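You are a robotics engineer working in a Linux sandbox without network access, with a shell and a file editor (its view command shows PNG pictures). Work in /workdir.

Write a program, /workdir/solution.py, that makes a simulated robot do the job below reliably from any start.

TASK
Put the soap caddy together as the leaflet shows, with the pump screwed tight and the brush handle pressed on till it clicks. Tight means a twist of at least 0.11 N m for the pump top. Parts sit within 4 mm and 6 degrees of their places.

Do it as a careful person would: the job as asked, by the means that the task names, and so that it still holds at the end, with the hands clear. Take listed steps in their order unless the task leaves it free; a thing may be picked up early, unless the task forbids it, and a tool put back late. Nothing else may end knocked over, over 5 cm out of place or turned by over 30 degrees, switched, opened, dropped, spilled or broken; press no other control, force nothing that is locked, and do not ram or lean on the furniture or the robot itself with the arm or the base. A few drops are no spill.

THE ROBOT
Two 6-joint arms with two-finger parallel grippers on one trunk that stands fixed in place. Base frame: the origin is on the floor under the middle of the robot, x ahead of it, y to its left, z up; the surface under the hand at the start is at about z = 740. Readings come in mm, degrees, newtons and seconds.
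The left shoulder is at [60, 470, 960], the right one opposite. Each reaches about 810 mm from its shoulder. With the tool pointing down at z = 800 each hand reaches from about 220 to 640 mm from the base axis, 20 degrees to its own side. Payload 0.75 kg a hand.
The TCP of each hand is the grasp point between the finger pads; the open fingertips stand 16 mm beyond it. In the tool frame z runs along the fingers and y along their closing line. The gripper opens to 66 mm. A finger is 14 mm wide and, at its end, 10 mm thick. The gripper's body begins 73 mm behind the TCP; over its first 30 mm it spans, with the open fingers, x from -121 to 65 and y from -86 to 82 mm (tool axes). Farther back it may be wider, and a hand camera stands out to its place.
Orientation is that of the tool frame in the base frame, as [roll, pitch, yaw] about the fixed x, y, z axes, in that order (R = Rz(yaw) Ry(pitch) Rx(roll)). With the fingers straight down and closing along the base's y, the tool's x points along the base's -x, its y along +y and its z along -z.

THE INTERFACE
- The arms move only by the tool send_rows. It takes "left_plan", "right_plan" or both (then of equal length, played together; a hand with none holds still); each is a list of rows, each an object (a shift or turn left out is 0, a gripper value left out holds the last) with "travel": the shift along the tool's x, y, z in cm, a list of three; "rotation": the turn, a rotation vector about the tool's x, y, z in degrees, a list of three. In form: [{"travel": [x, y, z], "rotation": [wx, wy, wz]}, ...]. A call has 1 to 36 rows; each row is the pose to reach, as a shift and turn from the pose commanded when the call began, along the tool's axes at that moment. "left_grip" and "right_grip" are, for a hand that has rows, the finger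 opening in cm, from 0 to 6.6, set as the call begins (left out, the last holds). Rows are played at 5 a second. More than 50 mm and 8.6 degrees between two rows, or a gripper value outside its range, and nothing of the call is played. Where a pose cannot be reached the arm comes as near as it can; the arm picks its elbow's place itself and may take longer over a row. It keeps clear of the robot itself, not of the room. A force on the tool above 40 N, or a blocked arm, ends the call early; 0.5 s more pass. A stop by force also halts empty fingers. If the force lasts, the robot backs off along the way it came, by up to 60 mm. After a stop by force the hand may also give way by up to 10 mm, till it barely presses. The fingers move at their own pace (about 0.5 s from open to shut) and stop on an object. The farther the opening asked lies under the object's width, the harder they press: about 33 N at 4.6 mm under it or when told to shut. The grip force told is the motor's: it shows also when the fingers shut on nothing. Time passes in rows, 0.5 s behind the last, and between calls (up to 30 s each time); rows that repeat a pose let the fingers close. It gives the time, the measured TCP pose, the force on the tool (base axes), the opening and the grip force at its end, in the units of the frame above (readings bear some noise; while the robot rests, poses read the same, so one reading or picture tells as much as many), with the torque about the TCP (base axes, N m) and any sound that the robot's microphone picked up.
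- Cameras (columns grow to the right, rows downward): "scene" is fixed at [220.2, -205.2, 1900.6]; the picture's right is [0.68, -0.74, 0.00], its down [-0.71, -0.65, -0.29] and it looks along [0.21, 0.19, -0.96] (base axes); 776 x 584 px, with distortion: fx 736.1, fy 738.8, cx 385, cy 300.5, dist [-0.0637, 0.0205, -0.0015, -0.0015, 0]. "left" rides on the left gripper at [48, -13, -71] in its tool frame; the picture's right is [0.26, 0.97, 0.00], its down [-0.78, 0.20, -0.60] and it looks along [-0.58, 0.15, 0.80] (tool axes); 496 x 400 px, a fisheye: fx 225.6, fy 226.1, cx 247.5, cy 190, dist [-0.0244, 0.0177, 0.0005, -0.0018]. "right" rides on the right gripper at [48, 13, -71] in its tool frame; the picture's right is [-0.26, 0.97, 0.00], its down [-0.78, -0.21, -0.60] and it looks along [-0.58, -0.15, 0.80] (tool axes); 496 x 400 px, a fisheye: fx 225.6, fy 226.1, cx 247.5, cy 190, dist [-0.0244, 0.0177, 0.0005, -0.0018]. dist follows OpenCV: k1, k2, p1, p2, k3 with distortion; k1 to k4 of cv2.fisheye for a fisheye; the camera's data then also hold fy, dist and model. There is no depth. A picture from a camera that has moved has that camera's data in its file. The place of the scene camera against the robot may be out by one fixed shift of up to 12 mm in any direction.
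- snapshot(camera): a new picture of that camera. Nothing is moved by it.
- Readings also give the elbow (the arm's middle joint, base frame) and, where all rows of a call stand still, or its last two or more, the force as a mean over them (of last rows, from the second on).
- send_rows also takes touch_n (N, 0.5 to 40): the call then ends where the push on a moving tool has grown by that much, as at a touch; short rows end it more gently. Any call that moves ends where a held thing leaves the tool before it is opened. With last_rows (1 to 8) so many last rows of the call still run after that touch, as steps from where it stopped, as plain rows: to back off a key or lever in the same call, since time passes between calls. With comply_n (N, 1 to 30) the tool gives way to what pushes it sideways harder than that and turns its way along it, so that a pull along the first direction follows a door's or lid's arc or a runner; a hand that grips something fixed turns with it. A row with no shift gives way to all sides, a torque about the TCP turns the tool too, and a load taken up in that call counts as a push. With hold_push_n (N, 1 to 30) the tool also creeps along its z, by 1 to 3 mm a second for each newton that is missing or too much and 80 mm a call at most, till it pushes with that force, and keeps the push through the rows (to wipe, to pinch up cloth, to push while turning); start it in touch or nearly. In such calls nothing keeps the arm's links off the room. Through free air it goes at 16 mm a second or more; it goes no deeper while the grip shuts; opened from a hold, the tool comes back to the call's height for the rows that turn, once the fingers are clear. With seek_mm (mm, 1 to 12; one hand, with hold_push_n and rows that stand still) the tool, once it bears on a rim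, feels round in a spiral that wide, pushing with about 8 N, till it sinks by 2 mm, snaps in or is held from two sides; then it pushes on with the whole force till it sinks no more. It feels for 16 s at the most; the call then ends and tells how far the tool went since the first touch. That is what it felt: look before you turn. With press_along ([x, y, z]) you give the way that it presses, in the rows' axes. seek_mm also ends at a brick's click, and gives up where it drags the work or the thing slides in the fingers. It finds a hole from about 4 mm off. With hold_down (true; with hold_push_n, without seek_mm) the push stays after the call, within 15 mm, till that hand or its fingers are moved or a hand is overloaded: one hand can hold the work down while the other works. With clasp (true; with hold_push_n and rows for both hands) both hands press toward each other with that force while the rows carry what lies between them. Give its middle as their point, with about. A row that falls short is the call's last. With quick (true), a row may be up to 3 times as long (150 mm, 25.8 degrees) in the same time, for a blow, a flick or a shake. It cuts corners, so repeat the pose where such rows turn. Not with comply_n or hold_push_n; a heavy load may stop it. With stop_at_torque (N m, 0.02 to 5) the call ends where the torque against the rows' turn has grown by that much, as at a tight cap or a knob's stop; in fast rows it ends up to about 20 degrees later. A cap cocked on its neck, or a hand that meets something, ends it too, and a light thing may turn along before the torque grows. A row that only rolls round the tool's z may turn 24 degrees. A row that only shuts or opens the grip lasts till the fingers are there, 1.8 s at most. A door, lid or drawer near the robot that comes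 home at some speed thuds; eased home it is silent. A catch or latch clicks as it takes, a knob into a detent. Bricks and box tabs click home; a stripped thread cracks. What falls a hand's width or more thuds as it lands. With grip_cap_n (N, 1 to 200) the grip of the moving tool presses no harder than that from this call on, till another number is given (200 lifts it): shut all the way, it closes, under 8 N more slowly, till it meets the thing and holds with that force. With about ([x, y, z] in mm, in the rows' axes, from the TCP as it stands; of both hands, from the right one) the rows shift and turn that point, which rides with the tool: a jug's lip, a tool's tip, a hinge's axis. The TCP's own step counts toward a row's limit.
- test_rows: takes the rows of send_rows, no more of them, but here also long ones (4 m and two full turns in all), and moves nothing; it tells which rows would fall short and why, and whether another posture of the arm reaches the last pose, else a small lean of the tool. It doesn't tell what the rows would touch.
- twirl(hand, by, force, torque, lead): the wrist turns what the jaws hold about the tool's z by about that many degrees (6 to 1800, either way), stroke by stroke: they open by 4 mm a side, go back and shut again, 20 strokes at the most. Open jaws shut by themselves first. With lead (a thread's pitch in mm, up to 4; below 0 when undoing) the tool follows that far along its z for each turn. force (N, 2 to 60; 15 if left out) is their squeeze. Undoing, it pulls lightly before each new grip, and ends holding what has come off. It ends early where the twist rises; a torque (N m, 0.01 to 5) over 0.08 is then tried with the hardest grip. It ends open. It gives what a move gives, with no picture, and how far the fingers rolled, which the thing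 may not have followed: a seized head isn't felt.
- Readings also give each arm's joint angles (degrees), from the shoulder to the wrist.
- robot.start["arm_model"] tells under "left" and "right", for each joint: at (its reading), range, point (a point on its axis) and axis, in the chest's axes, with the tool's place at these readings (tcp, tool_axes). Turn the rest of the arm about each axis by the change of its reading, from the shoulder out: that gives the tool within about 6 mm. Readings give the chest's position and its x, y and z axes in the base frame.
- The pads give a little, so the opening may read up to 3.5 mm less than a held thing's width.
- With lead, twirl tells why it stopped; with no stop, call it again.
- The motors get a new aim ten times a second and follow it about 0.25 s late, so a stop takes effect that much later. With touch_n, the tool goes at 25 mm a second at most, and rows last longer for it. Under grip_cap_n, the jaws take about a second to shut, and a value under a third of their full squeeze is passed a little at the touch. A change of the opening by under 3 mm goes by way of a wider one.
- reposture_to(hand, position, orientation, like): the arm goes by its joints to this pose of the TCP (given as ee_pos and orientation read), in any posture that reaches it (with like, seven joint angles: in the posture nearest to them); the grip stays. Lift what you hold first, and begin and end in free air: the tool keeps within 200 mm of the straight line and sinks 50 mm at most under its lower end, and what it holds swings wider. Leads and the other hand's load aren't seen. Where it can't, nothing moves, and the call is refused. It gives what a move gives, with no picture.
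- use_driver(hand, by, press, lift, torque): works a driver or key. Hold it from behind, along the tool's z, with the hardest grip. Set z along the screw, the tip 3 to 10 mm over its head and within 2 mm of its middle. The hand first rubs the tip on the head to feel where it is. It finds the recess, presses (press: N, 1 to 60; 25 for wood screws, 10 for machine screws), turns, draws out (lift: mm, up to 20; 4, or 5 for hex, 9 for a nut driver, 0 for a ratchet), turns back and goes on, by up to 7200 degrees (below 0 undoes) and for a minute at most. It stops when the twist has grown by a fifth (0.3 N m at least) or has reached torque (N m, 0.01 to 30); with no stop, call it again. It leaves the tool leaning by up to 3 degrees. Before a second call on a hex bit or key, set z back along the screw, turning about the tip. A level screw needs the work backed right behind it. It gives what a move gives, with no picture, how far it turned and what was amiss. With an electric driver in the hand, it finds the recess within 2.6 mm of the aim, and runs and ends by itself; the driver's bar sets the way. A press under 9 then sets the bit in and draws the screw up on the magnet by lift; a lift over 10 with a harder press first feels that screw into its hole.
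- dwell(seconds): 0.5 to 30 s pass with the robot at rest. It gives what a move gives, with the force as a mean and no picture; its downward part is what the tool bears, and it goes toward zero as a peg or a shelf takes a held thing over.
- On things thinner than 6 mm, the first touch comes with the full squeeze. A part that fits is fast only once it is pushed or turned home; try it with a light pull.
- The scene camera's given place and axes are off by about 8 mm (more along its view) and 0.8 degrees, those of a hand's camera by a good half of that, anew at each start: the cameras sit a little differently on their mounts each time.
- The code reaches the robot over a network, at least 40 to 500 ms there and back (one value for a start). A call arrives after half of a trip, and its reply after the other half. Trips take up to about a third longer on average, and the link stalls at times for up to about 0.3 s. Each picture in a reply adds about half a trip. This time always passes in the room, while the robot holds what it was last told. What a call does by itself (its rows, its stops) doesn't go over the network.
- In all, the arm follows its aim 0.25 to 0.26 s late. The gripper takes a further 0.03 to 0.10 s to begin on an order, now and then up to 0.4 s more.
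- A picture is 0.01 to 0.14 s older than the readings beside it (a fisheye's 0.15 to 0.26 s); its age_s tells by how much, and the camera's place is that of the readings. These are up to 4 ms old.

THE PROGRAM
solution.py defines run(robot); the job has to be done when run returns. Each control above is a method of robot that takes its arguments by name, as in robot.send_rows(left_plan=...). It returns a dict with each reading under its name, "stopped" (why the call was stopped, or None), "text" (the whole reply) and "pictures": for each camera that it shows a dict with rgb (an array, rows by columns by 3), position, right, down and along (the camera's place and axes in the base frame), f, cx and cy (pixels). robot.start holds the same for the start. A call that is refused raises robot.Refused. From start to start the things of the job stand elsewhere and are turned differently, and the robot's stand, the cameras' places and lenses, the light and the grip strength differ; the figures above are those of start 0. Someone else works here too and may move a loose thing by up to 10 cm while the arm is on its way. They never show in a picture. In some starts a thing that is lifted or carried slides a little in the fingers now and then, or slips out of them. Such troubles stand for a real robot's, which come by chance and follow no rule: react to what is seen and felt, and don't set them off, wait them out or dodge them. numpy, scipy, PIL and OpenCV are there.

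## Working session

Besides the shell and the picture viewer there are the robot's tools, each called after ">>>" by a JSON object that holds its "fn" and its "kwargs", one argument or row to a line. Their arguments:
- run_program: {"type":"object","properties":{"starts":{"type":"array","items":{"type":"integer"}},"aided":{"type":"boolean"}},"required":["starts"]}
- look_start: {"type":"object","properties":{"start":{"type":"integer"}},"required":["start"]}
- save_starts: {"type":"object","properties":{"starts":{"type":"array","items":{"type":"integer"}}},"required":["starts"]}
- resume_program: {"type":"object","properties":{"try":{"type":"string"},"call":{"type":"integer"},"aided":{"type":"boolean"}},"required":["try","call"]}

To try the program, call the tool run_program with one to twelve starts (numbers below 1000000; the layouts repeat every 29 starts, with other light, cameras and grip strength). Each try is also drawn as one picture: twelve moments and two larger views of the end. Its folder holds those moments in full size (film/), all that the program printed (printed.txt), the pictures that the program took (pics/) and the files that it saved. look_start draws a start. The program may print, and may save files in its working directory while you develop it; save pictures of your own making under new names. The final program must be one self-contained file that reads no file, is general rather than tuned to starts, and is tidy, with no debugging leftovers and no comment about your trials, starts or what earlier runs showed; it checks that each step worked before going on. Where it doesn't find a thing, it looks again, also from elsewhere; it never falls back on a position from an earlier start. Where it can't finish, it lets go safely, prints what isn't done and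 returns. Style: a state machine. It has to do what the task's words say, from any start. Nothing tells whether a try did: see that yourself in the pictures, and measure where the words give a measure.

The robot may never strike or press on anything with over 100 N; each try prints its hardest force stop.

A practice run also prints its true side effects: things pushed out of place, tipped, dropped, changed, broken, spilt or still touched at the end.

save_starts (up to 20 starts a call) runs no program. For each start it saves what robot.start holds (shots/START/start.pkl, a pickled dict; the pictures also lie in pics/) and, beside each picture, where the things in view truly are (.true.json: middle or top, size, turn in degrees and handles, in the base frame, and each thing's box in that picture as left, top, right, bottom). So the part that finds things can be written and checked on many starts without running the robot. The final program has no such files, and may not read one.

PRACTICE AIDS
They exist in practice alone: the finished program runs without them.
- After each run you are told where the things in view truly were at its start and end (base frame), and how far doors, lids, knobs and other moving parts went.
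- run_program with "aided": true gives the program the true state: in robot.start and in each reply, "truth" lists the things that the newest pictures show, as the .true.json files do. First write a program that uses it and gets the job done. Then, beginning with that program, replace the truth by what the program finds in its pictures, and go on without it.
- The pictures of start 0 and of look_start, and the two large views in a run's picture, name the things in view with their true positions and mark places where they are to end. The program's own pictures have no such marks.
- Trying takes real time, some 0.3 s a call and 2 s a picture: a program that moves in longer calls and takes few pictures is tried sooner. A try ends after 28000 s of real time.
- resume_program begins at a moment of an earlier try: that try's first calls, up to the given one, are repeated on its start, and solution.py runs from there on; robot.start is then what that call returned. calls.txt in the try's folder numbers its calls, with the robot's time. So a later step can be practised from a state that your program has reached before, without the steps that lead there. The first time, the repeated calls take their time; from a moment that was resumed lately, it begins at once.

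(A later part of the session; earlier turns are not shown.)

```bash
cd /workdir; cat src/d_view.py src/e_world.py
```

```text
from c_hand import *
# ---------------------------------------------------------------- pictures

# hue, its spread, then the ranges of saturation and of brightness against the mat's
COLOURS = {BAMBOO: (38, 9, 0.25, 1.1, 0.3, 9), GREEN: (125, 30, 0.17, 1.1, 0.12, 9), BROWN: (28, 8, 0.42, 1.1, 0.25, 1.7),
           ORANGE: (20, 7, 0.48, 1.1, 0.3, 9), RED: (4, 8, 0.35, 1.1, 0.3, 9), WOOD: (31, 8, 0.3, 0.8, 0.5, 9),
           BRISTLE: (42, 14, 0.2, 0.8, 0.3, 9)}
MAT = np.array([112.0, 121.0, 127.0])


def ramp(v, edge, width):
    return np.clip(0.5 + (v - edge) / width, 0, 1)


def likeness(raw, gain):
    """How well each pixel suits each material, from 0 to 1; gain balances the picture on the mat's colour."""
    rgb = raw * gain.astype(np.float32)
    glare, blank = ramp(raw.max(2), 240, 24), ramp(raw.min(2), 232, 24)
    hue, saturation, value = cv2.split(cv2.cvtColor(rgb, cv2.COLOR_RGB2HSV))
    value = value / MAT.max()
    warmth = np.log((rgb[..., 0] + 8) / (rgb[..., 2] + 8))
    like = {m: ramp(-np.abs(wrapped(hue - h)), -1.4 * dh - 10 * glare, dh) * ramp(saturation, s0 * (1 - 0.4 * glare), 0.12) * ramp(-saturation, -s1, 0.12)
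            * ramp(value, v0, 0.15) * ramp(-value, -v1, 0.4) for m, (h, dh, s0, s1, v0, v1) in COLOURS.items()}
    pale = ramp(-saturation, -0.3, 0.12)
    like[CREAM] = pale * np.maximum(ramp(warmth, 0.04, 0.1) * ramp(value, 0.8, 0.4), blank)
    like[WHITE] = pale * np.maximum(ramp(warmth, 0.0, 0.1) * ramp(value, 1.1, 0.3), blank)
    like[STEEL] = pale * np.maximum(ramp(warmth, -0.03, 0.08) * ramp(value, 0.5, 0.3), np.maximum(ramp(value, 1.45, 0.3), blank))
    like[BLACK] = like[ROBOT] = ramp(-value, -0.62, 0.25) * ramp(-saturation * value, -0.14, 0.08)
    like[GROUND] = 0 * value
    return np.stack([like[m] for m in range(len(like))], -1).astype(np.float32)


def sampled(image, uv):
    uv = uv.astype(np.float32)
    return cv2.remap(image, uv[..., 0], uv[..., 1], cv2.INTER_LINEAR, borderMode=cv2.BORDER_REPLICATE)


def in_sight(cam, P, margin=4):
    """Pixels of points in the camera's frame, and which of them the picture covers."""
    uv = project(cam, P)
    height, width = cam["rgb"].shape[:2]
    seen = (P[..., 2] > 0.3 * norm(P)) & (uv > margin).all(-1) & (uv < [width - 1 - margin, height - 1 - margin]).all(-1)
    if cam["model"] == "fisheye":
        seen &= norm(uv - [cam["cx"], cam["cy"]]) < width / 2 - 2 - margin
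    return uv, seen


def cast_all(things, eye, rays):
    """How far rays from eye go among things (pairs of shape and pose), and the material that they meet."""
    far, what = np.full(len(rays), np.inf), np.zeros(len(rays), int)
    for shape, M in things:
        v = apply(M, shape.middle) - eye
        k = np.flatnonzero((v @ v - np.maximum(rays @ v, 0) ** 2 < shape.radius**2))
        if len(k):
            f, w = shape.cast(apply(inv(M), eye), rays[k] @ M[:3, :3])
            nearer = f < far[k]
            far[k[nearer]], what[k[nearer]] = f[nearer], w[nearer]
    return far, what


class Edges:
    """The visible edge points of a shape in a picture, each with the picture's edges nearby that might be it."""

    def __init__(self, view, shape, M, things, reach):
        """M is the shape's pose and things are all that can hide it, in the camera's frame."""
        points, stretches, smooth = shape.samples(inv(M)[:3, 3])
        lever, P, along = points - shape.middle, apply(M, points), stretches @ M[:3, :3].T
        uv, seen = in_sight(view.cam, P)
        seen[seen] = cast_all(things, np.zeros(3), unit(P[seen]))[0] > norm(P[seen]) - 1.5
        lever, P, along, uv, smooth = lever[seen], P[seen], along[seen], uv[seen], smooth[seen]
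        rate = np.stack([project(view.cam, P + 0.01 * e) - uv for e in I3], -1) / 0.01
        tangent = np.einsum("nij,nj->ni", rate, along)
        normal = unit(tangent)[:, ::-1] * [-1, 1]
        across = np.einsum("ni,nij->nj", normal, rate)
        pixel = across / norm(across)[:, None] ** 2
        sides = [cast_all(things, np.zeros(3), unit(P + u * 1.5 * pixel)) for u in SIDES]
        keep = (norm(tangent) > 0.5) & ~(smooth & (sides[0][1] == sides[1][1]))
        for far, what in sides:
            keep &= (far > norm(P) - 12) | ((what != ROBOT) & (far > norm(P) - 40))
        push = (across @ M[:3, :3])[keep]
        self.rates = np.c_[push, np.radians(np.cross(lever[keep], push))]
        self.uv, self.normal = uv[keep], normal[keep]
        self.length = np.minimum(norm(tangent[keep]), 12.0)
        self.noise = np.hypot(0.3, 0.12 * norm(push))
        self.telling = self.length * np.where(sides[0][1] == sides[1][1], 0.3, 1.0)[keep]
        self.count = len(self.uv)
        if self.count:
            self._find(view, [what[keep] for _, what in sides], reach)

    def _find(self, view, materials, reach):
        d = np.arange(-2 * int(reach) - 6, 2 * int(reach) + 7) / 2
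        line = self.uv[:, None] + d[None, :, None] * self.normal[:, None]
        side = (self.normal[:, ::-1] * [-1, 1])[:, None]
        strip = sum(sampled(view.rgb, line + o * side) for o in (-1, 0, 1)) / 3
        step = norm(strip[:, 2:] - strip[:, :-2]) / (strip[:, 1:-1].max(2) + 50)
        before, here, after = step[:, 2:-4], step[:, 3:-3], step[:, 4:-2]
        offset = d[4:-4] + 0.25 * (before - after) / np.minimum(before - 2 * here + after, -1e-6)
        score = ((here > before) & (here >= after)) * here**2 / (here**2 + 0.055**2)
        col, row = np.moveaxis(np.clip(np.rint(line).astype(int), 0, np.array(view.rgb.shape[1::-1]) - 1), -1, 0)
        a, b = (m[:, None] for m in materials)
        low, high = (row[:, :-8], col[:, :-8]), (row[:, 8:], col[:, 8:])
        suits_a = np.where(a == GROUND, 1 - 0.6 * view.like[(*low, b)], view.like[(*low, a)])
        suits_b = np.where(b == GROUND, 1 - 0.6 * view.like[(*high, a)], view.like[(*high, b)])
        score = score * np.where(a == b, 0.1 + 0.7 * np.maximum(suits_a, suits_b), (0.2 + 0.8 * suits_a) * (0.2 + 0.8 * suits_b))
        best = np.argsort(-score, axis=1)[:, :5]
        self.score = np.take_along_axis(score, best, 1)
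        self.offset = np.where(self.score > 0, np.take_along_axis(offset, best, 1), 99)

    def support(self, moves, blur):
        """For each move of the shape (six numbers), how well each candidate edge is met."""
        miss = self.offset - (moves @ self.rates.T)[..., None]
        return self.score * np.exp(-0.5 * (miss / np.hypot(blur, self.noise)[:, None]) ** 2)

    def worth(self, moves, blur):
        return np.log(1 + self.support(moves, blur).max(-1) / 0.15) @ self.length / 12

    def settle(self, moves, mean, spread, blurs, trust):
        """Slides each move onto the edges under a prior; gives the moves and the information in the edges."""
        prior = np.linalg.inv(spread)
        for blur in blurs:
            met = self.support(moves, blur)
            sharp = met**2
            aim = (sharp * self.offset).sum(-1) / (sharp.sum(-1) + 1e-12)
            weight = met.max(-1) / (met.max(-1) + 0.15) * self.length * trust / (self.noise**2 + 0.25 * blur**2)
            information = np.einsum("kn,ni,nj->kij", weight, self.rates, self.rates)
            moves = np.linalg.solve(information + prior, ((weight * aim) @ self.rates + prior @ mean)[..., None])[..., 0]
        return moves, information


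class View:
    """One picture with its colours balanced on the mat."""

    def __init__(self, camera, cam, eye, gain):
        self.camera, self.cam = camera, cam
        ground = np.stack(np.meshgrid(np.arange(270.0, 620, 6), np.arange(-290.0, 300, 6), [TABLE]), -1).reshape(-1, 3)
        uv, seen = in_sight(cam, apply(inv(eye), ground))
        rgb = cam["rgb"][uv[seen, 1].astype(int), uv[seen, 0].astype(int)] + 1.0
        tint = rgb / rgb.mean(1, keepdims=True) * gain / gain.mean() - MAT / MAT.mean()
        mat = (norm(tint) < 0.1) & (rgb.mean(1) > 55) & (rgb.mean(1) < 200)
        if mat.sum() > 200:
            cool = tint[:, 0] - tint[:, 2]
            mat &= cool < np.percentile(cool[mat], 25) + 0.06
            gain = MAT / np.median(rgb[mat], axis=0)
        self.gain = gain
        self.rgb = cam["rgb"].astype(np.float32)
        self.like = likeness(cv2.GaussianBlur(self.rgb, (0, 0), 0.6), gain)

    def search(self, eye, group, blockers, poses, radius, cell=2.0):
        """Slides each of the poses over the table within radius, matching the colours of the group's silhouette.

        The group is a list of shapes with their poses against its first. Gives (score, pose) for each pose.
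        """
        main = group[0][0]
        centre = apply(poses[0], main.middle)
        half = int((main.radius * 1.25 + 22) / cell)
        span = np.arange(-half - int(radius / cell), half + int(radius / cell) + 1) * cell
        plane = centre + np.stack(np.meshgrid(span, span, [0.0]), -1)[:, :, 0]
        uv, seen = in_sight(self.cam, apply(inv(eye), plane), 1)
        rays = plane[::3, ::3] - eye[:3, 3]
        far, other = (a.reshape(rays.shape[:2]) for a in cast_all(blockers, eye[:3, 3], unit(rays).reshape(-1, 3)))
        free, other = (a.repeat(3, 0).repeat(3, 1)[:len(span), :len(span)] for a in (far > norm(rays), other))
        like = np.dstack([sampled(self.like[..., m], uv) for m in range(ROBOT + 1)])
        taken = np.take_along_axis(like, other[..., None], 2)[..., 0] * (other != ROBOT)
        materials = {s[0] for shape, _ in group for s in shape.solids}
        evidence = {m: (2 * like[..., m] * (1 - taken) - 1) * (seen & free) for m in materials}
        found = []
        for M in poses:
            labels = np.zeros((2 * half + 1, 2 * half + 1), np.uint8)
            solids = [(s[0], apply(M @ place, s[1]) - eye[:3, 3]) for shape, place in group for s in shape.solids]
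            for material, v in sorted(solids, key=lambda s: -norm(s[1].mean(0))):
                flat = eye[:2, 3] + v[:, :2] * (centre[2] - eye[2, 3]) / np.minimum(v[:, 2:], -20) - centre[:2]
                cv2.fillConvexPoly(labels, cv2.convexHull(np.rint((flat / cell + half) * 16).astype(np.int32)), material, shift=4)
            score, total = 0, 1e-6
            for m in materials:
                inside = (labels == m).astype(np.float32)
                band = cv2.dilate(inside, np.ones((9, 9))) * (labels == 0)
                weight = np.sqrt(inside.sum())
                template = weight * (inside / (inside.sum() + 1) - band / (band.sum() + 1))
                score, total = score + cv2.matchTemplate(evidence[m], template, cv2.TM_CCORR), total + 2 * weight
            _, best, _, at = cv2.minMaxLoc(score / total)
            found.append((best, shifted(M, [*((np.array(at) - len(score) // 2) * cell), 0])))
        return sorted(found, key=lambda f: -f[0])

from d_view import *
# ---------------------------------------------------------------- the estimate of the world

MOUNT = {"left": pose((48.0, -12.7, -70.0), from_vector((-31.15, -23.96, 72.45))),
         "right": pose((48.0, 12.8, -70.5), from_vector((-25.68, -33.37, 100.82)))}
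JOINT_ERROR = np.array([1.5, 1.0, 1.2, 3.0, 2.0, 3.0])
JOINT_PLAY = np.array([0.2, 0.2, 0.25, 0.35, 0.35, 0.35])
PICTURE_ERROR = np.diag([0.08, 0.08, 0.08, 0.05, 0.05, 0.05]) ** 2


# How each part lies on the table: its poses at yaw 0, the yaws worth trying, and the doubt in its height and lean.
FLAT = (0.2, 0.2)
ANY_YAW, HALF_TURN = range(0, 360, 10), range(0, 180, 10)
RESTS = {"leaflet": ([I4], range(-105, -74, 3), (4.0, 1.5)), "dish": ([I4], ANY_YAW, FLAT), "frame": ([I4], HALF_TURN, FLAT),
         "grid": ([I4], HALF_TURN, FLAT), "stand": ([I4], ANY_YAW, FLAT),
         "bottle": ([I4], [0], FLAT), "handle": ([I4], [0], FLAT), "head": ([I4], [0], FLAT),
         "rail": ([pose((0, 0, 4.0), rot_x(-87.9))], ANY_YAW, (0.7, 0.7)),
         "pump": ([pose((0, 0, 26.0), rot_y(98) @ rot_z(a)) for a in (-13, 193)], ANY_YAW, (5.0, 12.0))}


def resting(name, rest, xy, yaw):
    """The pose of a part that lies on the table in this way with its middle over xy."""
    M = pose((0, 0, TABLE), rot_z(yaw)) @ rest
    return shifted(M, [*(xy - apply(M, SHAPES[name].middle)[:2]), 0])


def spun(M, point, angles):
    """Pose M turned about the vertical through a point, by each of the angles."""
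    return [pose(point, rot_z(a)) @ shifted(M, -point) for a in angles]


def camera_pose(cam):
    return pose(cam["position"], Rotation.from_matrix(np.column_stack([cam[k] for k in ("right", "down", "along")])).as_matrix())


class World:
    """A Kalman filter over the errors of both arms, of the cameras' mounts and of the parts' poses.

    Each part's pose is kept against its holder: the table (None), a hand or another part.
    """

    def __init__(self, scene):
        keys = ["scene"] + [(hand, k) for hand in HANDS for k in ("joints", "play", "mount")] + list(SHAPES)
        self.block = {key: np.arange(6 * i, 6 * i + 6) for i, key in enumerate(keys)}
        self.x, self.P = np.zeros(6 * len(keys)), np.zeros((6 * len(keys), 6 * len(keys)))
        self.scene = camera_pose(scene)
        self.forget("scene", [8, 8, 12, 0.7, 0.7, 0.7])
        for hand in HANDS:
            self.forget((hand, "joints"), JOINT_ERROR)
            self.forget((hand, "play"), JOINT_PLAY)
            self.forget((hand, "mount"), [3.8, 3.0, 4.5, 0.3, 0.25, 0.3])
        self.base, self.holder, self.q, self.opening = {}, {}, {}, {}
        self.gain = {camera: np.ones(3) for camera in ("scene", *HANDS)}
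        self.random = np.random.default_rng(0)

    # -- bookkeeping

    def forget(self, key, sigma):
        k = self.block[key]
        self.x[k], self.P[k], self.P[:, k] = 0, 0, 0
        self.P[k, k] = np.square(sigma)

    def loosen(self, key, sigma):
        self.P[self.block[key], self.block[key]] += np.square(sigma)

    def put(self, name, M, holder, sigma):
        """Sets a part's pose (given in the base frame); sigma is its doubt along and about the holder's axes."""
        self.base[name], self.holder[name] = M if holder is None else inv(self.where(holder)) @ M, holder
        self.forget(name, sigma)

    def swap(self, a, b):
        """Exchanges the names of two like parts."""
        order = np.arange(len(self.x))
        order[self.block[a]], order[self.block[b]] = self.block[b], self.block[a]
        self.x, self.P = self.x[order], self.P[np.ix_(order, order)]
        for table in (self.base, self.holder):
            table[a], table[b] = table[b], table[a]

    def read(self, hand, q, opening):
        """Takes an arm's readings; the play in its joints is known the less the farther they have moved."""
        if hand in self.q:
            moved = np.abs(q - self.q[hand])
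            keep = np.exp(-(moved + 0.2 * moved.max()) / 40)
            k = self.block[hand, "play"]
            self.x[k] *= keep
            self.P[k] *= keep[:, None]
            self.P[:, k] *= keep
            self.loosen((hand, "play"), JOINT_PLAY * np.sqrt(1 - keep**2))
        self.q[hand], self.opening[hand] = q, opening

    def joint_error(self, hand, x=None):
        x = self.x if x is None else x
        return x[self.block[hand, "joints"]] + x[self.block[hand, "play"]]

    def joints(self, hand, x=None):
        """An arm's true joint angles."""
        return self.q[hand] + self.joint_error(hand, x)

    def where(self, name, x=None):
        """The pose of a part or of a hand's tool."""
        x = self.x if x is None else x
        if name in HANDS:
            return forward(name, self.joints(name, x))
        d, M, middle = x[self.block[name]], self.base[name], SHAPES[name].middle
        R = from_vector(d[3:]) @ M[:3, :3]
        M = pose(apply(M, middle) + d[:3] - R @ middle, R)
        return M if self.holder[name] is None else self.where(self.holder[name], x) @ M

    def mount(self, hand, x=None):
        d = (self.x if x is None else x)[self.block[hand, "mount"]]
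        return pose(MOUNT[hand][:3, 3] + d[:3], from_vector(d[3:]) @ MOUNT[hand][:3, :3])

    def eye(self, camera, x=None):
        if camera == "scene":
            return self.scene @ nudge((self.x if x is None else x)[self.block["scene"]])
        return self.where(camera, x) @ self.mount(camera, x)

    def shape(self, name):
        return finger_shape(round(4 * self.opening[name]) / 4) if name in HANDS else SHAPES[name]

    def riders(self, name):
        """All parts that move with this part or hand."""
        direct = [n for n in self.base if self.holder[n] == name]
        return direct + [n for d in direct for n in self.riders(d)]

    def parts(self, without=(), x=None):
        """Shape and pose of the parts."""
        return [(SHAPES[n], self.where(n, x)) for n in self.base if n not in without]

    def arm(self, hand, x=None):
        return arm_things(hand, self.joints(hand, x), self.opening[hand])

    def scenery(self, camera, without=(), x=None):
        """All that can get into a camera's view."""
        return self.parts(without, x) + [thing for hand in HANDS for thing in self.arm(hand, x)[:1 if hand == camera else 4]]

    def causes(self, name):
        """The blocks of the state that a pose depends on."""
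        if name is None:
            return []
        if name in HANDS:
            return [(name, "joints"), (name, "play")]
        return [name] + (self.causes(self.holder[name]) if name != "scene" else [])

    def linearised(self, function, keys, x):
        """A pose that depends on the state, and its rates of change in its own axes."""
        M, H = function(x), np.zeros((6, len(x)))
        back = inv(M)
        for i in np.concatenate([self.block[k] for k in set(keys)]):
            y = x.copy()
            y[i] += 1e-3
            D = (back @ function(y) - I4) / 1e-3
            H[:, i] = np.r_[D[:3, 3], np.degrees([D[2, 1], D[0, 2], D[1, 0]])]
        return M, H

    def seen_from(self, camera, name, x):
        """The pose of a thing's middle in a camera's frame, linearised."""
        keys = self.causes(name) + self.causes(camera) + ([(camera, "mount")] if camera in HANDS else [])
        middle = pose(self.shape(name).middle)
        return self.linearised(lambda y: inv(self.eye(camera, y)) @ self.where(name, y) @ middle, keys, x)

    def doubt(self, name, point, other):
        """The covariance of a point of one thing, and of its turn, against another thing, in the first one's axes."""
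        keys = self.causes(name) + self.causes(other)
        H = self.linearised(lambda y: inv(self.where(other, y)) @ self.where(name, y) @ pose(point), keys, self.x)[1]
        return H @ self.P @ H.T

    # -- looking

    def view(self, camera, cam):
        view = View(camera, cam, self.eye(camera), self.gain[camera])
        self.gain[camera] = view.gain
        return view

    def edges(self, view, name, x, reach):
        back = inv(self.eye(view.camera, x))
        things = [(shape, back @ M) for shape, M in self.scenery(view.camera, x=x)]
        return Edges(view, self.shape(name), back @ self.where(name, x), things, reach)

    def fit(self, view, name, guess=None):
        """Fits a thing's edges in a picture, from the estimate or from a guess at its pose.

        Gives the share of its edges that were met, their length in pixels, and the state and covariance that follow.
        """
        x = self.x
        M, H = self.seen_from(view.camera, name, x)
        cloud = H @ self.P @ H.T + PICTURE_ERROR
        if guess is not None:
            aim = inv(self.eye(view.camera)) @ guess @ pose(self.shape(name).middle)
            share = np.linalg.inv(cloud + np.diag([2.0, 2, 2, 3, 3, 3]) ** 2)
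            x, cloud = x + self.P @ H.T @ share @ between(M, aim), cloud - cloud @ share @ cloud
        for turn in range(3):
            M, H = self.seen_from(view.camera, name, x)
            spread, mean = H @ self.P @ H.T + PICTURE_ERROR, H @ (self.x - x)
            moves, blurs, reach = np.zeros((1, 6)), (1.0, 0.7, 0.5, 0.4), 4
            if turn == 0:
                rates = self.edges(view, name, x, 1).rates
                if len(rates) < 8:
                    return 0.0, 0.0, self.x, self.P
                wide = np.sqrt(np.percentile(np.einsum("ni,ij,nj->n", rates, cloud, rates), 80))
                reach = np.clip(3 * wide, 4, 30)
            edges = self.edges(view, name, x, reach)
            if edges.count < 8:
                return 0.0, 0.0, self.x, self.P
            if turn == 0 and wide > 0.6:
                blur = np.clip(wide / 3, 0.8, 3.5)
                moves = self.random.multivariate_normal(np.zeros(6), 1.3 * cloud, int(np.clip(150 * wide, 100, 1200)), method="eigh")
                moves = np.r_[moves[np.argsort(-edges.worth(moves, blur))[:15]], np.zeros((1, 6))]
                blurs = np.geomspace(blur, 0.5, 7)
            trust = 1 / 12 if turn == 0 else 1 / (12 + edges.length.sum() / 20)
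            moves, information = edges.settle(moves, mean, spread, blurs, trust)
            strain = np.einsum("ki,ij,kj->k", moves - mean, np.linalg.inv(spread), moves - mean)
            k = np.argmax(edges.worth(moves, 0.5) - strain / 2)
            x = self.x + self.P @ H.T @ np.linalg.solve(spread, moves[k] - mean)
        met = np.minimum(edges.support(moves[k], 0.7).max(-1) / 0.4, 1) @ edges.telling
        information = information[k]
        link = self.P @ H.T
        P = self.P - link @ np.linalg.solve(np.eye(6) + information @ spread, information) @ link.T
        self.last = (edges, moves[k], strain[k])  # DEV
        return met / edges.telling.sum(), edges.length.sum(), x, (P + P.T) / 2

    def find_fingers(self, view):
        """Learns how a hand's camera sits from the dark outline of the fingers. Gives whether they fitted."""
        hand, k = view.camera, self.block[view.camera, "mount"]
        points, along, _ = self.shape(hand).samples(np.zeros(3))
        back = inv(self.mount(hand))
        uv = project(view.cam, apply(back, points))
        normal = unit(project(view.cam, apply(back, points + 0.01 * along)) - uv)[:, ::-1] * [-1, 1]
        normal *= np.sign(points[:, 1:2])
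        shifts = np.stack(np.meshgrid(*(np.arange(-n, n + 1.0) for n in (14, 11, 16))), -1).reshape(-1, 3)
        light = cv2.GaussianBlur(np.log(view.rgb.max(2) + 15) - view.like[..., ROBOT], (0, 0), 1)
        uv = project(view.cam, apply(back, points[::2] - shifts[:, None]))
        contrast = np.tanh(sampled(light, uv + 2 * normal[::2]) - sampled(light, uv - 2 * normal[::2])).mean(1)
        before = self.x, self.P
        self.x, self.P = self.x.copy(), self.P.copy()
        self.x[k[:3]] += shifts[contrast.argmax()]
        self.P[k[:3], k[:3]] = 1.2**2
        share, _, self.x, self.P = self.fit(view, hand)
        if share < 0.75:
            self.x, self.P = before
        return share >= 0.75

    def refine(self, view, name):
        """Fits a thing where it is expected, and takes the fit over if it is good. Gives whether it was."""
        rates = self.edges(view, name, self.x, 1).rates
        if len(rates) < 8:
            return False
        H = self.seen_from(view.camera, name, self.x)[1]
        guess = None
        if name in RESTS and np.percentile(np.einsum("ni,ij,nj->n", rates, H @ self.P @ H.T, rates), 80) > 7**2:
            middle = apply(self.where(name), SHAPES[name].middle)
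            score, guess = self.search(view, name, spun(self.where(name), middle, (-6, -3, 0, 3, 6)), 60)[0]
            if score < 0.25:
                return False
        if name in RESTS and self.holder[name] is None:
            height, lean = RESTS[name][2]
            self.loosen(name, [0.3, 0.3, height / 20, lean / 10, lean / 10, 0.2])
        share, length, x, P = self.fit(view, name, guess)
        self.note = f"{name} {share:.2f}/{self.last[2]:.0f}" if length else ""  # DEV
        if share < 0.6 or length < 40:
            return False
        self.x, self.P = x, P
        return True

    def look(self, view, first=()):
        """Refines all parts that show well in a picture, the largest first. Gives the names of those that fitted."""
        size = {n: self.edges(view, n, self.x, 1).length.sum() for n in self.base if n != "leaflet"}
        order = sorted((n for n in size if size[n] > 150 or n in first), key=lambda n: (n not in first, -size[n]))
        self.notes = []  # DEV
        seen = []
        for name in order:
            self.note = name + " -"  # DEV
            if self.refine(view, name):
                seen.append(name)
            self.notes.append(self.note)  # DEV
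        return seen

    def search(self, view, name, poses, radius, cell=2.0):
        """The poses, each moved over the table to where the colours of the part and its riders suit best."""
        group = [name] + self.riders(name)
        shapes = [(SHAPES[n], inv(self.where(name)) @ self.where(n)) for n in group]
        return view.search(self.eye(view.camera), shapes, self.scenery(view.camera, group), poses, radius, cell)

    def find(self, view, name, spots, radius):
        """Searches for a part that lies on the table near one of the spots, and keeps it if it is found."""
        rests, yaws, (height, lean) = RESTS[name]
        before = self.x, self.P, dict(self.base), dict(self.holder)
        sigma = [25, 25, height, lean, lean, 10]
        self.x, self.P = self.x.copy(), self.P.copy()
        self.put(name, I4, None, sigma)
        if name == "stand" and name not in before[2]:
            for i, slot in enumerate(STAND_SLOTS):
                self.put(f"partition {i + 1}", slot, name, [0.5, 1, 0.2, 0.5, 1.5, 1])
        rough = [self.search(view, name, [resting(name, r, xy, a) for a in yaws], radius, 3.0)[0]
                 for xy in spots for r in rests]
        rough = [M for score, M in sorted(rough, key=lambda f: -f[0])[:4] if score > 0.15]
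        trials = []
        for M, flip in itertools.product(rough, (0, 180) if name in ("dish", "stand") else (0,)):
            middle = apply(M, SHAPES[name].middle)
            score, M = self.search(view, name, spun(M, middle, flip + np.arange(-9, 10, 3) if len(yaws) > 1 else [0]), 14)[0]
            if score > 0.2 and not any(norm(between(M, t[2])) < 5 for t in trials):
                self.put(name, M, None, sigma)
                share, length, x, P = self.fit(view, name, M)
                trials.append((score + share * (length > 30), share, M, x, P))
        self.trials = sorted([t[:2] for t in trials])[::-1]  # DEV
        best = max(trials, key=lambda t: t[0], default=None)
        if best is None or best[0] < 1.0 or best[1] < 0.5:
            self.x, self.P, self.base, self.holder = before
            return False
        self.base[name], self.x, self.P = best[2:]
        self.loosen(name, [2, 2, height / 2, lean / 1.5, lean / 1.5, 2])
        return True
```

```bash
cd /workdir; cat src/f_plan.py
```

```text
from e_world import *
# ---------------------------------------------------------------- grips and places

FINGERTIP = np.array([3.5, 0.0, 16.5])
WIDE = 66.0
X, Y = I3[0], I3[1]


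class Grip(NamedTuple):
    tool: np.ndarray  # the tool's pose in the part's frame
    width: float
    opening: float  # with which the fingers come and go
    cost: float


def pinches(point, closing, toward, width, depth, leans, cost=0.0, berth=12.0):
    """Grips on a point, depth behind the fingertips: from the given direction, leaning about the closing line."""
    grips = []
    for lean in leans:
        z = from_vector(closing * lean) @ toward
        R = np.column_stack([np.cross(closing, z), closing, z])
        grips.append(Grip(pose(point - R @ (FINGERTIP - depth * UP), R), width, min(WIDE, width + berth), cost))
    return grips


def round_grips(height, width, depth, leans, berth=12.0):
    """Grips from all sides on something that is round about the part's z."""
    return [g for a in range(0, 360, 15) for g in pinches(height * UP, rot_z(a) @ Y, -UP, width, depth, leans, 0.0, berth)]


def spread(limit, step):
    return np.arange(-limit, limit + 1, step)


GRIPS = {
    "grid": [g for u in SIDES for x in (0, -8, 8, -14, 14, -35, 35, -60, 60, -85, 85) for lean in spread(48, 8)
             for g in pinches(np.array([x, 0, 4.2 + 0.06 * abs(lean)]), u * Y, -UP, 57.8, 3, [lean], abs(x) / 30)],
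    "frame": [g for u in SIDES for x in (0, -25, 25, -55, 55, -80, 80) for skew in (0, -9, 9)
              for g in pinches(np.array([x, 0, 50]), u * rot_x(skew) @ Y, rot_x(skew) @ -UP, 57.8, 6, spread(56, 8),
                               (x / 40) ** 2 + abs(skew) / 4)],
    "partition 1": [g for u in SIDES for y in (0, -12, 12) for skew in (0, -7, 7)
                    for g in pinches(np.array([0, y, 62]), u * rot_y(skew) @ X, rot_y(skew) @ -UP, 5, 8, spread(70, 10),
                                     abs(y) / 20 + abs(skew) / 3, 14)]
                   + [g for u in SIDES for skew in (0, -7, 7)
                      for g in pinches(68.5 * UP, u * rot_x(skew) @ Y, rot_x(skew) @ -UP, 51, 4.5, spread(70, 10), 2.5 + abs(skew) / 4)],
    "bottle": round_grips(103, 21.6, 6, spread(60, 10), 16),
    "head": round_grips(37.3, 9.2, 4.5, spread(25, 5), 10),
    "handle": round_grips(43, 39.6, 7, spread(60, 10)),
    "pump": round_grips(66, 29.5, 7, spread(110, 10)),
    "rail": [g for x in (0, -20, 20, -40, 40) for a in range(0, 360, 10) for skew in (0, -20, 20, -35, 35)
             for g in pinches(np.array([x, 0, RAIL_BAR]), rot_x(a) @ Y, rot_x(a) @ -UP, 18, 6.5, [skew], abs(x) / 40 + abs(skew) / 30)],
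}
GRIPS["partition 2"] = GRIPS["partition 1"]


class Place(NamedTuple):
    holder: object  # the part that takes it, or None for the table
    seat: np.ndarray  # its pose there
    entry: float  # how far over the seat it first meets its guides
    turns: tuple  # the turns about its own z that make no difference


ROUND, TWO_WAYS = tuple(range(0, 360, 15)), (0, 180)
PLACES = {"grid": Place("dish", pose((0, CELL_Y, DISH_FLOOR)), 19, TWO_WAYS),
          "frame": Place("dish", pose((0, CELL_Y, DISH_FLOOR + 8)), 11, TWO_WAYS),
          "partition 1": Place("frame", pose((-SLOT_X, 0, 0)), 60, TWO_WAYS),
          "partition 2": Place("frame", pose((SLOT_X, 0, 0)), 60, TWO_WAYS),
          "bottle": Place("frame", pose((-CELL_X, 0, 0)), 74, ROUND),
          "pump": Place("bottle", pose((0, 0, 50)), 60, ROUND),
          "head": Place("frame", pose((CELL_X, 0, 0)), 60, ROUND),
          "handle": Place("head", pose((0, 0, 30.1)), 12, ROUND),
          "rail": Place("dish", pose((0, SOCKET_Y, DISH_FLOOR)), 28, TWO_WAYS)}


# ---------------------------------------------------------------- planning

def block(low, high, berth):
    s = Shape(berth)
    s.box(GROUND, low, high, 0)
    s.points = s.done().corners
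    return s, I4


FURNITURE = [block((150, -900, 600), (1200, 900, TABLE), 0), block((-300, -700, 600), (178, 700, 835), 10)]
SIDE_BENCH = block((150, 0, TABLE), (1200, 600, TABLE + 90), 0)[0]
PARK = {hand: inverse(hand, pose((300, SHOULDER[hand][1], 980), DOWN)) for hand in HANDS}
STANDOFF, RISE, HOVER = 45.0, 35.0, 14.0


def other(hand):
    return HANDS[hand == "left"]


def clearance(moving, fixed, limit):
    """The least gap between two lists of things, less their berths, and limit at the most."""
    centres = np.array([apply(M, shape.middle) for shape, M in fixed])
    sizes = np.array([shape.radius + shape.berth for shape, _ in fixed])
    for shape, M in moving:
        for i in np.flatnonzero(norm(centres - apply(M, shape.middle)) < sizes + shape.radius + shape.berth + limit):
            thing, D = fixed[i][0], inv(fixed[i][1]) @ M
            berth = shape.berth + thing.berth
            if (np.abs(apply(D, shape.middle) - thing.middle) < thing.high - thing.middle + shape.radius + berth + limit).all():
                limit = thing.gap(apply(D, shape.points), limit + berth) - berth
                limit = shape.gap(apply(inv(D), thing.points), limit + berth) - berth
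    return limit


def strain(q):
    """How ill a posture suits fine work: stretched out, near a joint's end or with a straight wrist. Infinite if it is none."""
    if q is None or (q < JOINT_MIN).any() or (q > JOINT_MAX).any():
        return np.inf
    ends = np.maximum(0, 1 - np.minimum(q - JOINT_MIN, JOINT_MAX - q) / [10, 10, 25, 10, 10, 15])
    return 3 * ends @ ends + 4 * max(0, 1 - abs(q[4]) / 25) ** 2 + (q[3] / 90) ** 2 + 0.3 * (q[5] / 160) ** 2


def backed(M, distance):
    return M @ pose(-distance * UP)


class Plan(NamedTuple):
    cost: float
    hand: str
    grip: Grip
    turn: float  # by which the part goes into its place
    place: Place


class Planner:
    """Chooses grips, ways and viewpoints that the arms reach and that keep clear of everything."""

    def __init__(self, world):
        self.world = world

    def obstacles(self, without=()):
        """The parts that no hand holds, the furniture, and the benches to both sides with whatever may stand on them."""
        world = self.world
        held = [n for hand in HANDS for n in world.riders(hand)]
        ys = np.concatenate([[-330, 330], *(apply(M, shape.corners)[:, 1] for shape, M in world.parts(["leaflet"]))])
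        benches = [(SIDE_BENCH, pose((0, y, 0))) for y in (ys.max() + 60, ys.min() - 660)]
        return world.parts([*without, *held]) + FURNITURE + benches

    def load(self, hand):
        """The parts in a hand, with their poses in the tool's frame."""
        back = inv(self.world.where(hand))
        return [(SHAPES[n], back @ self.world.where(n)) for n in self.world.riders(hand)]

    def moving(self, hand, q, opening=None):
        things = arm_things(hand, q, self.world.opening[hand] if opening is None else opening)
        return things[:3] + [(shape, things[0][1] @ M) for shape, M in self.load(hand)]

    def goal(self, place):
        return (I4 if place.holder is None else self.world.where(place.holder)) @ place.seat

    # -- grips

    @staticmethod
    def reach_cost(hand, M, lift):
        """The cost of the postures that grip at M, come and go there, and rise from there."""
        cost = 0.5 * (1 + M[2, 2]) + strain(inverse(hand, M)) if M[2, 2] < 0.2 else np.inf
        if cost < np.inf and strain(inverse(hand, backed(M, STANDOFF))) < np.inf:
            return cost + 0.3 * strain(inverse(hand, shifted(M, lift * UP)))
        return np.inf

    @staticmethod
    def room_cost(hand, M, grip, lift, part, obstacles):
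        """The cost of how near those postures come to things."""
        least = 10
        for N, lifted in ((M, False), (backed(M, 15), False), (backed(M, STANDOFF), False),
                          (shifted(M, lift / 2 * UP), True), (shifted(M, lift * UP), True)):
            things = arm_things(hand, inverse(hand, N), grip.width if lifted else grip.opening)[:3]
            things[0] = things[0][0], shifted(N, 3 * UP)  # the fingertips may touch what the part stands on
            least = clearance(things, obstacles, least)
            if not lifted:
                least = clearance([(finger_shape(grip.opening), N), things[1]], [part], least - 2) + 2
            if least < 1:
                return np.inf
        return 4 / least

    def costing(self, name):
        """Two functions that give the reach cost and the room cost of a grip on a part at a pose."""
        obstacles, memo = self.obstacles([name] + self.world.riders(name)), {}

        def cost(room, hand, M, grip, lift):
            tool = M @ grip.tool
            key = room, hand, lift, grip.width, (np.round(tool[:3] * [50, 50, 50, 1]) + 0.0).tobytes()
            if key not in memo:
                memo[key] = self.room_cost(hand, tool, grip, lift, (SHAPES[name], M), obstacles) if room else self.reach_cost(hand, tool, lift)
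            return memo[key]

        return functools.partial(cost, False), functools.partial(cost, True)

    def direct(self, name, place):
        """The cheapest way to take a part to a place in one grip, or None."""
        reach, room = self.costing(name)
        M, drop, plans = self.world.where(name), place.entry + HOVER, []
        ends = [(self.goal(place) @ pose(R=rot_z(turn)), turn) for turn in place.turns]
        for hand, grip in itertools.product(HANDS, GRIPS[name]):
            first = grip.cost + reach(hand, M, grip, RISE)
            if first < np.inf:
                plans += [(first + reach(hand, end, grip, drop), hand, grip, end, turn) for end, turn in ends]
        best = Plan(np.inf, None, None, 0, place)
        for cost, hand, grip, end, turn in sorted(plans, key=lambda p: p[0]):
            if cost + 0.8 >= best.cost:
                break
            cost += room(hand, M, grip, RISE)
            if cost < best.cost:
                cost += room(hand, end, grip, drop)
            if cost < best.cost:
                best = Plan(cost, hand, grip, turn, place)
        return best if best.hand else None

    def detour(self, name, place, area):
        """The first leg of a way by a free spot on the table within area (two corners), at the cost of both legs; or None."""
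        world, shape = self.world, SHAPES[name]
        reach, room = self.costing(name)
        rest = max(RESTS[name][0], key=lambda r: r[2, :3] @ world.where(name)[2, :3])
        grips = [g for g in GRIPS[name] if (rest @ g.tool)[2, 2] < -0.5
                 and clearance([(finger_shape(g.opening), shifted(rest @ g.tool, (400, 0, TABLE + 3)))], FURNITURE, 1) >= 1]

        def usable(poses, lift):
            found = []
            for hand in HANDS:
                options = [min(((g.cost + reach(hand, M, g, lift), g, M) for M in poses), key=lambda o: o[0]) for g in grips]
                options = ((c + room(hand, M, g, lift), hand, g) for c, g, M in sorted(options, key=lambda o: o[0]) if c < np.inf)
                found += itertools.islice((o for o in options if o[0] < np.inf), 20)
            return found

        takes = usable([world.where(name)], RISE)
        gives = usable([self.goal(place) @ pose(R=rot_z(turn)) for turn in place.turns], place.entry + HOVER)
        others, seats = self.obstacles([name])[:-4], []
        for _ in range(4000 if takes and gives else 0):
            seat = resting(name, rest, world.random.uniform(*area), world.random.uniform(0, 360))
            corners = apply(seat, shape.corners)[:, :2]
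            if len(seats) < 400 and (corners > area[0]).all() and (corners < area[1]).all() and clearance([(shape, seat)], others, 25) >= 25:
                legs = [sorted(((c + reach(hand, seat, g, RISE), hand, g) for c, hand, g in leg), key=lambda o: o[0]) for leg in (takes, gives)]
                seats.append((legs[0][0][0] + legs[1][0][0], seat, legs))
        self.note = takes, gives, seats  # DEV
        best = Plan(np.inf, None, None, 0, None)
        for cost, seat, legs in sorted(seats, key=lambda s: s[0])[:25]:
            if cost + 0.8 < best.cost:
                first, second = (min(((c + room(hand, seat, g, RISE), hand, g) for c, hand, g in leg[:8] if c < np.inf),
                                     key=lambda o: o[0]) for leg in legs)
                if first[0] + second[0] < best.cost:
                    best = Plan(first[0] + second[0], *first[1:], 0, Place(None, seat, 0, (0,)))
        return best if best.hand else None

    # -- ways

    def raised(self, hand, q, height):
        """A posture with the tool that much higher, drawn in if it has to be."""
        M = shifted(forward(hand, q), height * UP)
        inward = unit((SHOULDER[hand] - backed(M, HAND)[:3, 3]) * [1, 1, 0])
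        for pull in range(0, 200, 10):
            lifted = inverse(hand, shifted(M, pull * inward), q)
            if lifted is not None and lifted[2] > min(q[2], 30) and (lifted[3:] > JOINT_MIN[3:]).all() and (lifted[3:] < JOINT_MAX[3:]).all():
                return lifted
        return q

    def route(self, hand, end, opening=None):
        """Postures that lead an arm to the posture end, well clear of things; None if there are none."""
        start = self.world.joints(hand)
        fixed = self.obstacles() + self.moving(other(hand), self.world.joints(other(hand))) + self.world.arm(other(hand))[3:]
        load, opening = self.load(hand), self.world.opening[hand] if opening is None else opening

        def gap(q, limit):
            things = arm_things(hand, q, opening)
            return clearance(things[:3] + [(shape, things[0][1] @ M) for shape, M in load], fixed, limit)

        def length(a, b):
            return np.abs(b - a) @ [9, 9, 7, 3, 4, 2.5]

        ends = [(start, gap(start, 20)), (end, gap(end, 20))]

        @functools.lru_cache(maxsize=None)
        def free(a, b, margin):
            a, b, done = np.array(a), np.array(b), 0.0
            while done < length(a, b):
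                q = a + (b - a) * done / length(a, b)
                need = min(margin, *(g - 1.5 + 0.05 * length(q, e) for e, g in ends))
                room = gap(q, need + 45) - need
                if room < 0:
                    return False
                done += max(room, 10)
            return True

        heights = (0, 30, 70, 120, 180)
        outs, ins = ([self.raised(hand, q, h) for h in heights] for q in (start, end))
        ways = [[start, a, b, end] for a in outs for b in ins]
        ways += [[start, a, c, b, end] for a in outs for b in ins for c in (self.raised(hand, (a + b) / 2, 90), PARK[hand])]
        ways.sort(key=lambda way: sum(length(a, b) + 40 * (length(a, b) > 1) for a, b in zip(way, way[1:])))
        for margin, way in itertools.product((20, 8), ways):
            if all(free(tuple(a), tuple(b), margin) for a, b in zip(way, way[1:])):
                return [b for a, b in zip(way, way[1:]) if length(a, b) > 1] or [end]
        return None

    # -- viewpoints

    def viewpoint(self, hand, subjects, point, keep_off=(), shun=()):
        """The posture from which a hand's camera tells most about how the subjects (shapes with poses) lie at a point.

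        keep_off are things to come, which it leaves room for and looks past; shun are postures not to take again.
        """
        world = self.world
        fixed = self.obstacles() + list(keep_off)
        sight = unit(np.array([-0.36, 0, 0.93]))
        options = []
        for azimuth, slope, distance, roll in itertools.product(range(0, 360, 30), (20, 35, 55, 75), (150, 200, 270), range(0, 360, 90)):
            R = rot_z(azimuth) @ rot_y(90 + slope) @ rot_z(roll) @ aligning(sight, UP)
            M = pose(point - R @ (distance * sight + world.mount(hand)[:3, 3]), R)
            q = inverse(hand, M)
            if strain(q) < 4 and all(np.abs(q - s).max() > 25 for s in shun):
                options.append((q, M))
        hiding = [t for t in fixed if t[0] is not SIDE_BENCH and not any(t is f for f in FURNITURE)] + list(subjects)
        scored = []
        for q, M in options:
            eye = M @ world.mount(hand)
            doubt = sum(np.linalg.inv(self.information(eye, hiding + [(finger_shape(WIDE), M)], *s, point)) for s in subjects)
            weights = np.array([1, 1, 0.5, 1, 1, 1])
            scored.append((np.log(np.diag(doubt) @ weights) + 0.15 * strain(q) + 0.002 * np.abs(q - world.joints(hand)).max(), q))
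        for _, q in sorted(scored, key=lambda s: s[0]):
            if clearance(arm_things(hand, q, WIDE)[:3], fixed, 25) >= 25:
                return q
        return None

    @staticmethod
    def information(eye, things, shape, M, point):
        """What the edges of a shape that are in sight tell about its shift at a point and its turn."""
        points, stretches, _ = shape.samples(apply(inv(M), eye[:3, 3]))
        step = len(points) // 60 + 1
        points, stretches = apply(M, points[::step]), stretches[::step] @ M[:3, :3].T * step
        far, rays = norm(points - eye[:3, 3]), unit(points - eye[:3, 3])
        local = rays @ eye[:3, :3]
        seen = (local[:, 2] > 0.55) & (np.abs(local[:, 1]) < 0.7) & (cast_all(things, eye[:3, 3], rays)[0] > far - 1.5)
        across = np.cross(stretches, rays)[seen]
        rates = np.c_[unit(across), np.radians(np.cross(points[seen] - point, unit(across)))]
        return (rates.T * norm(across) * (150 / far[seen]) ** 3) @ rates / 10 + np.eye(6) / 4
```

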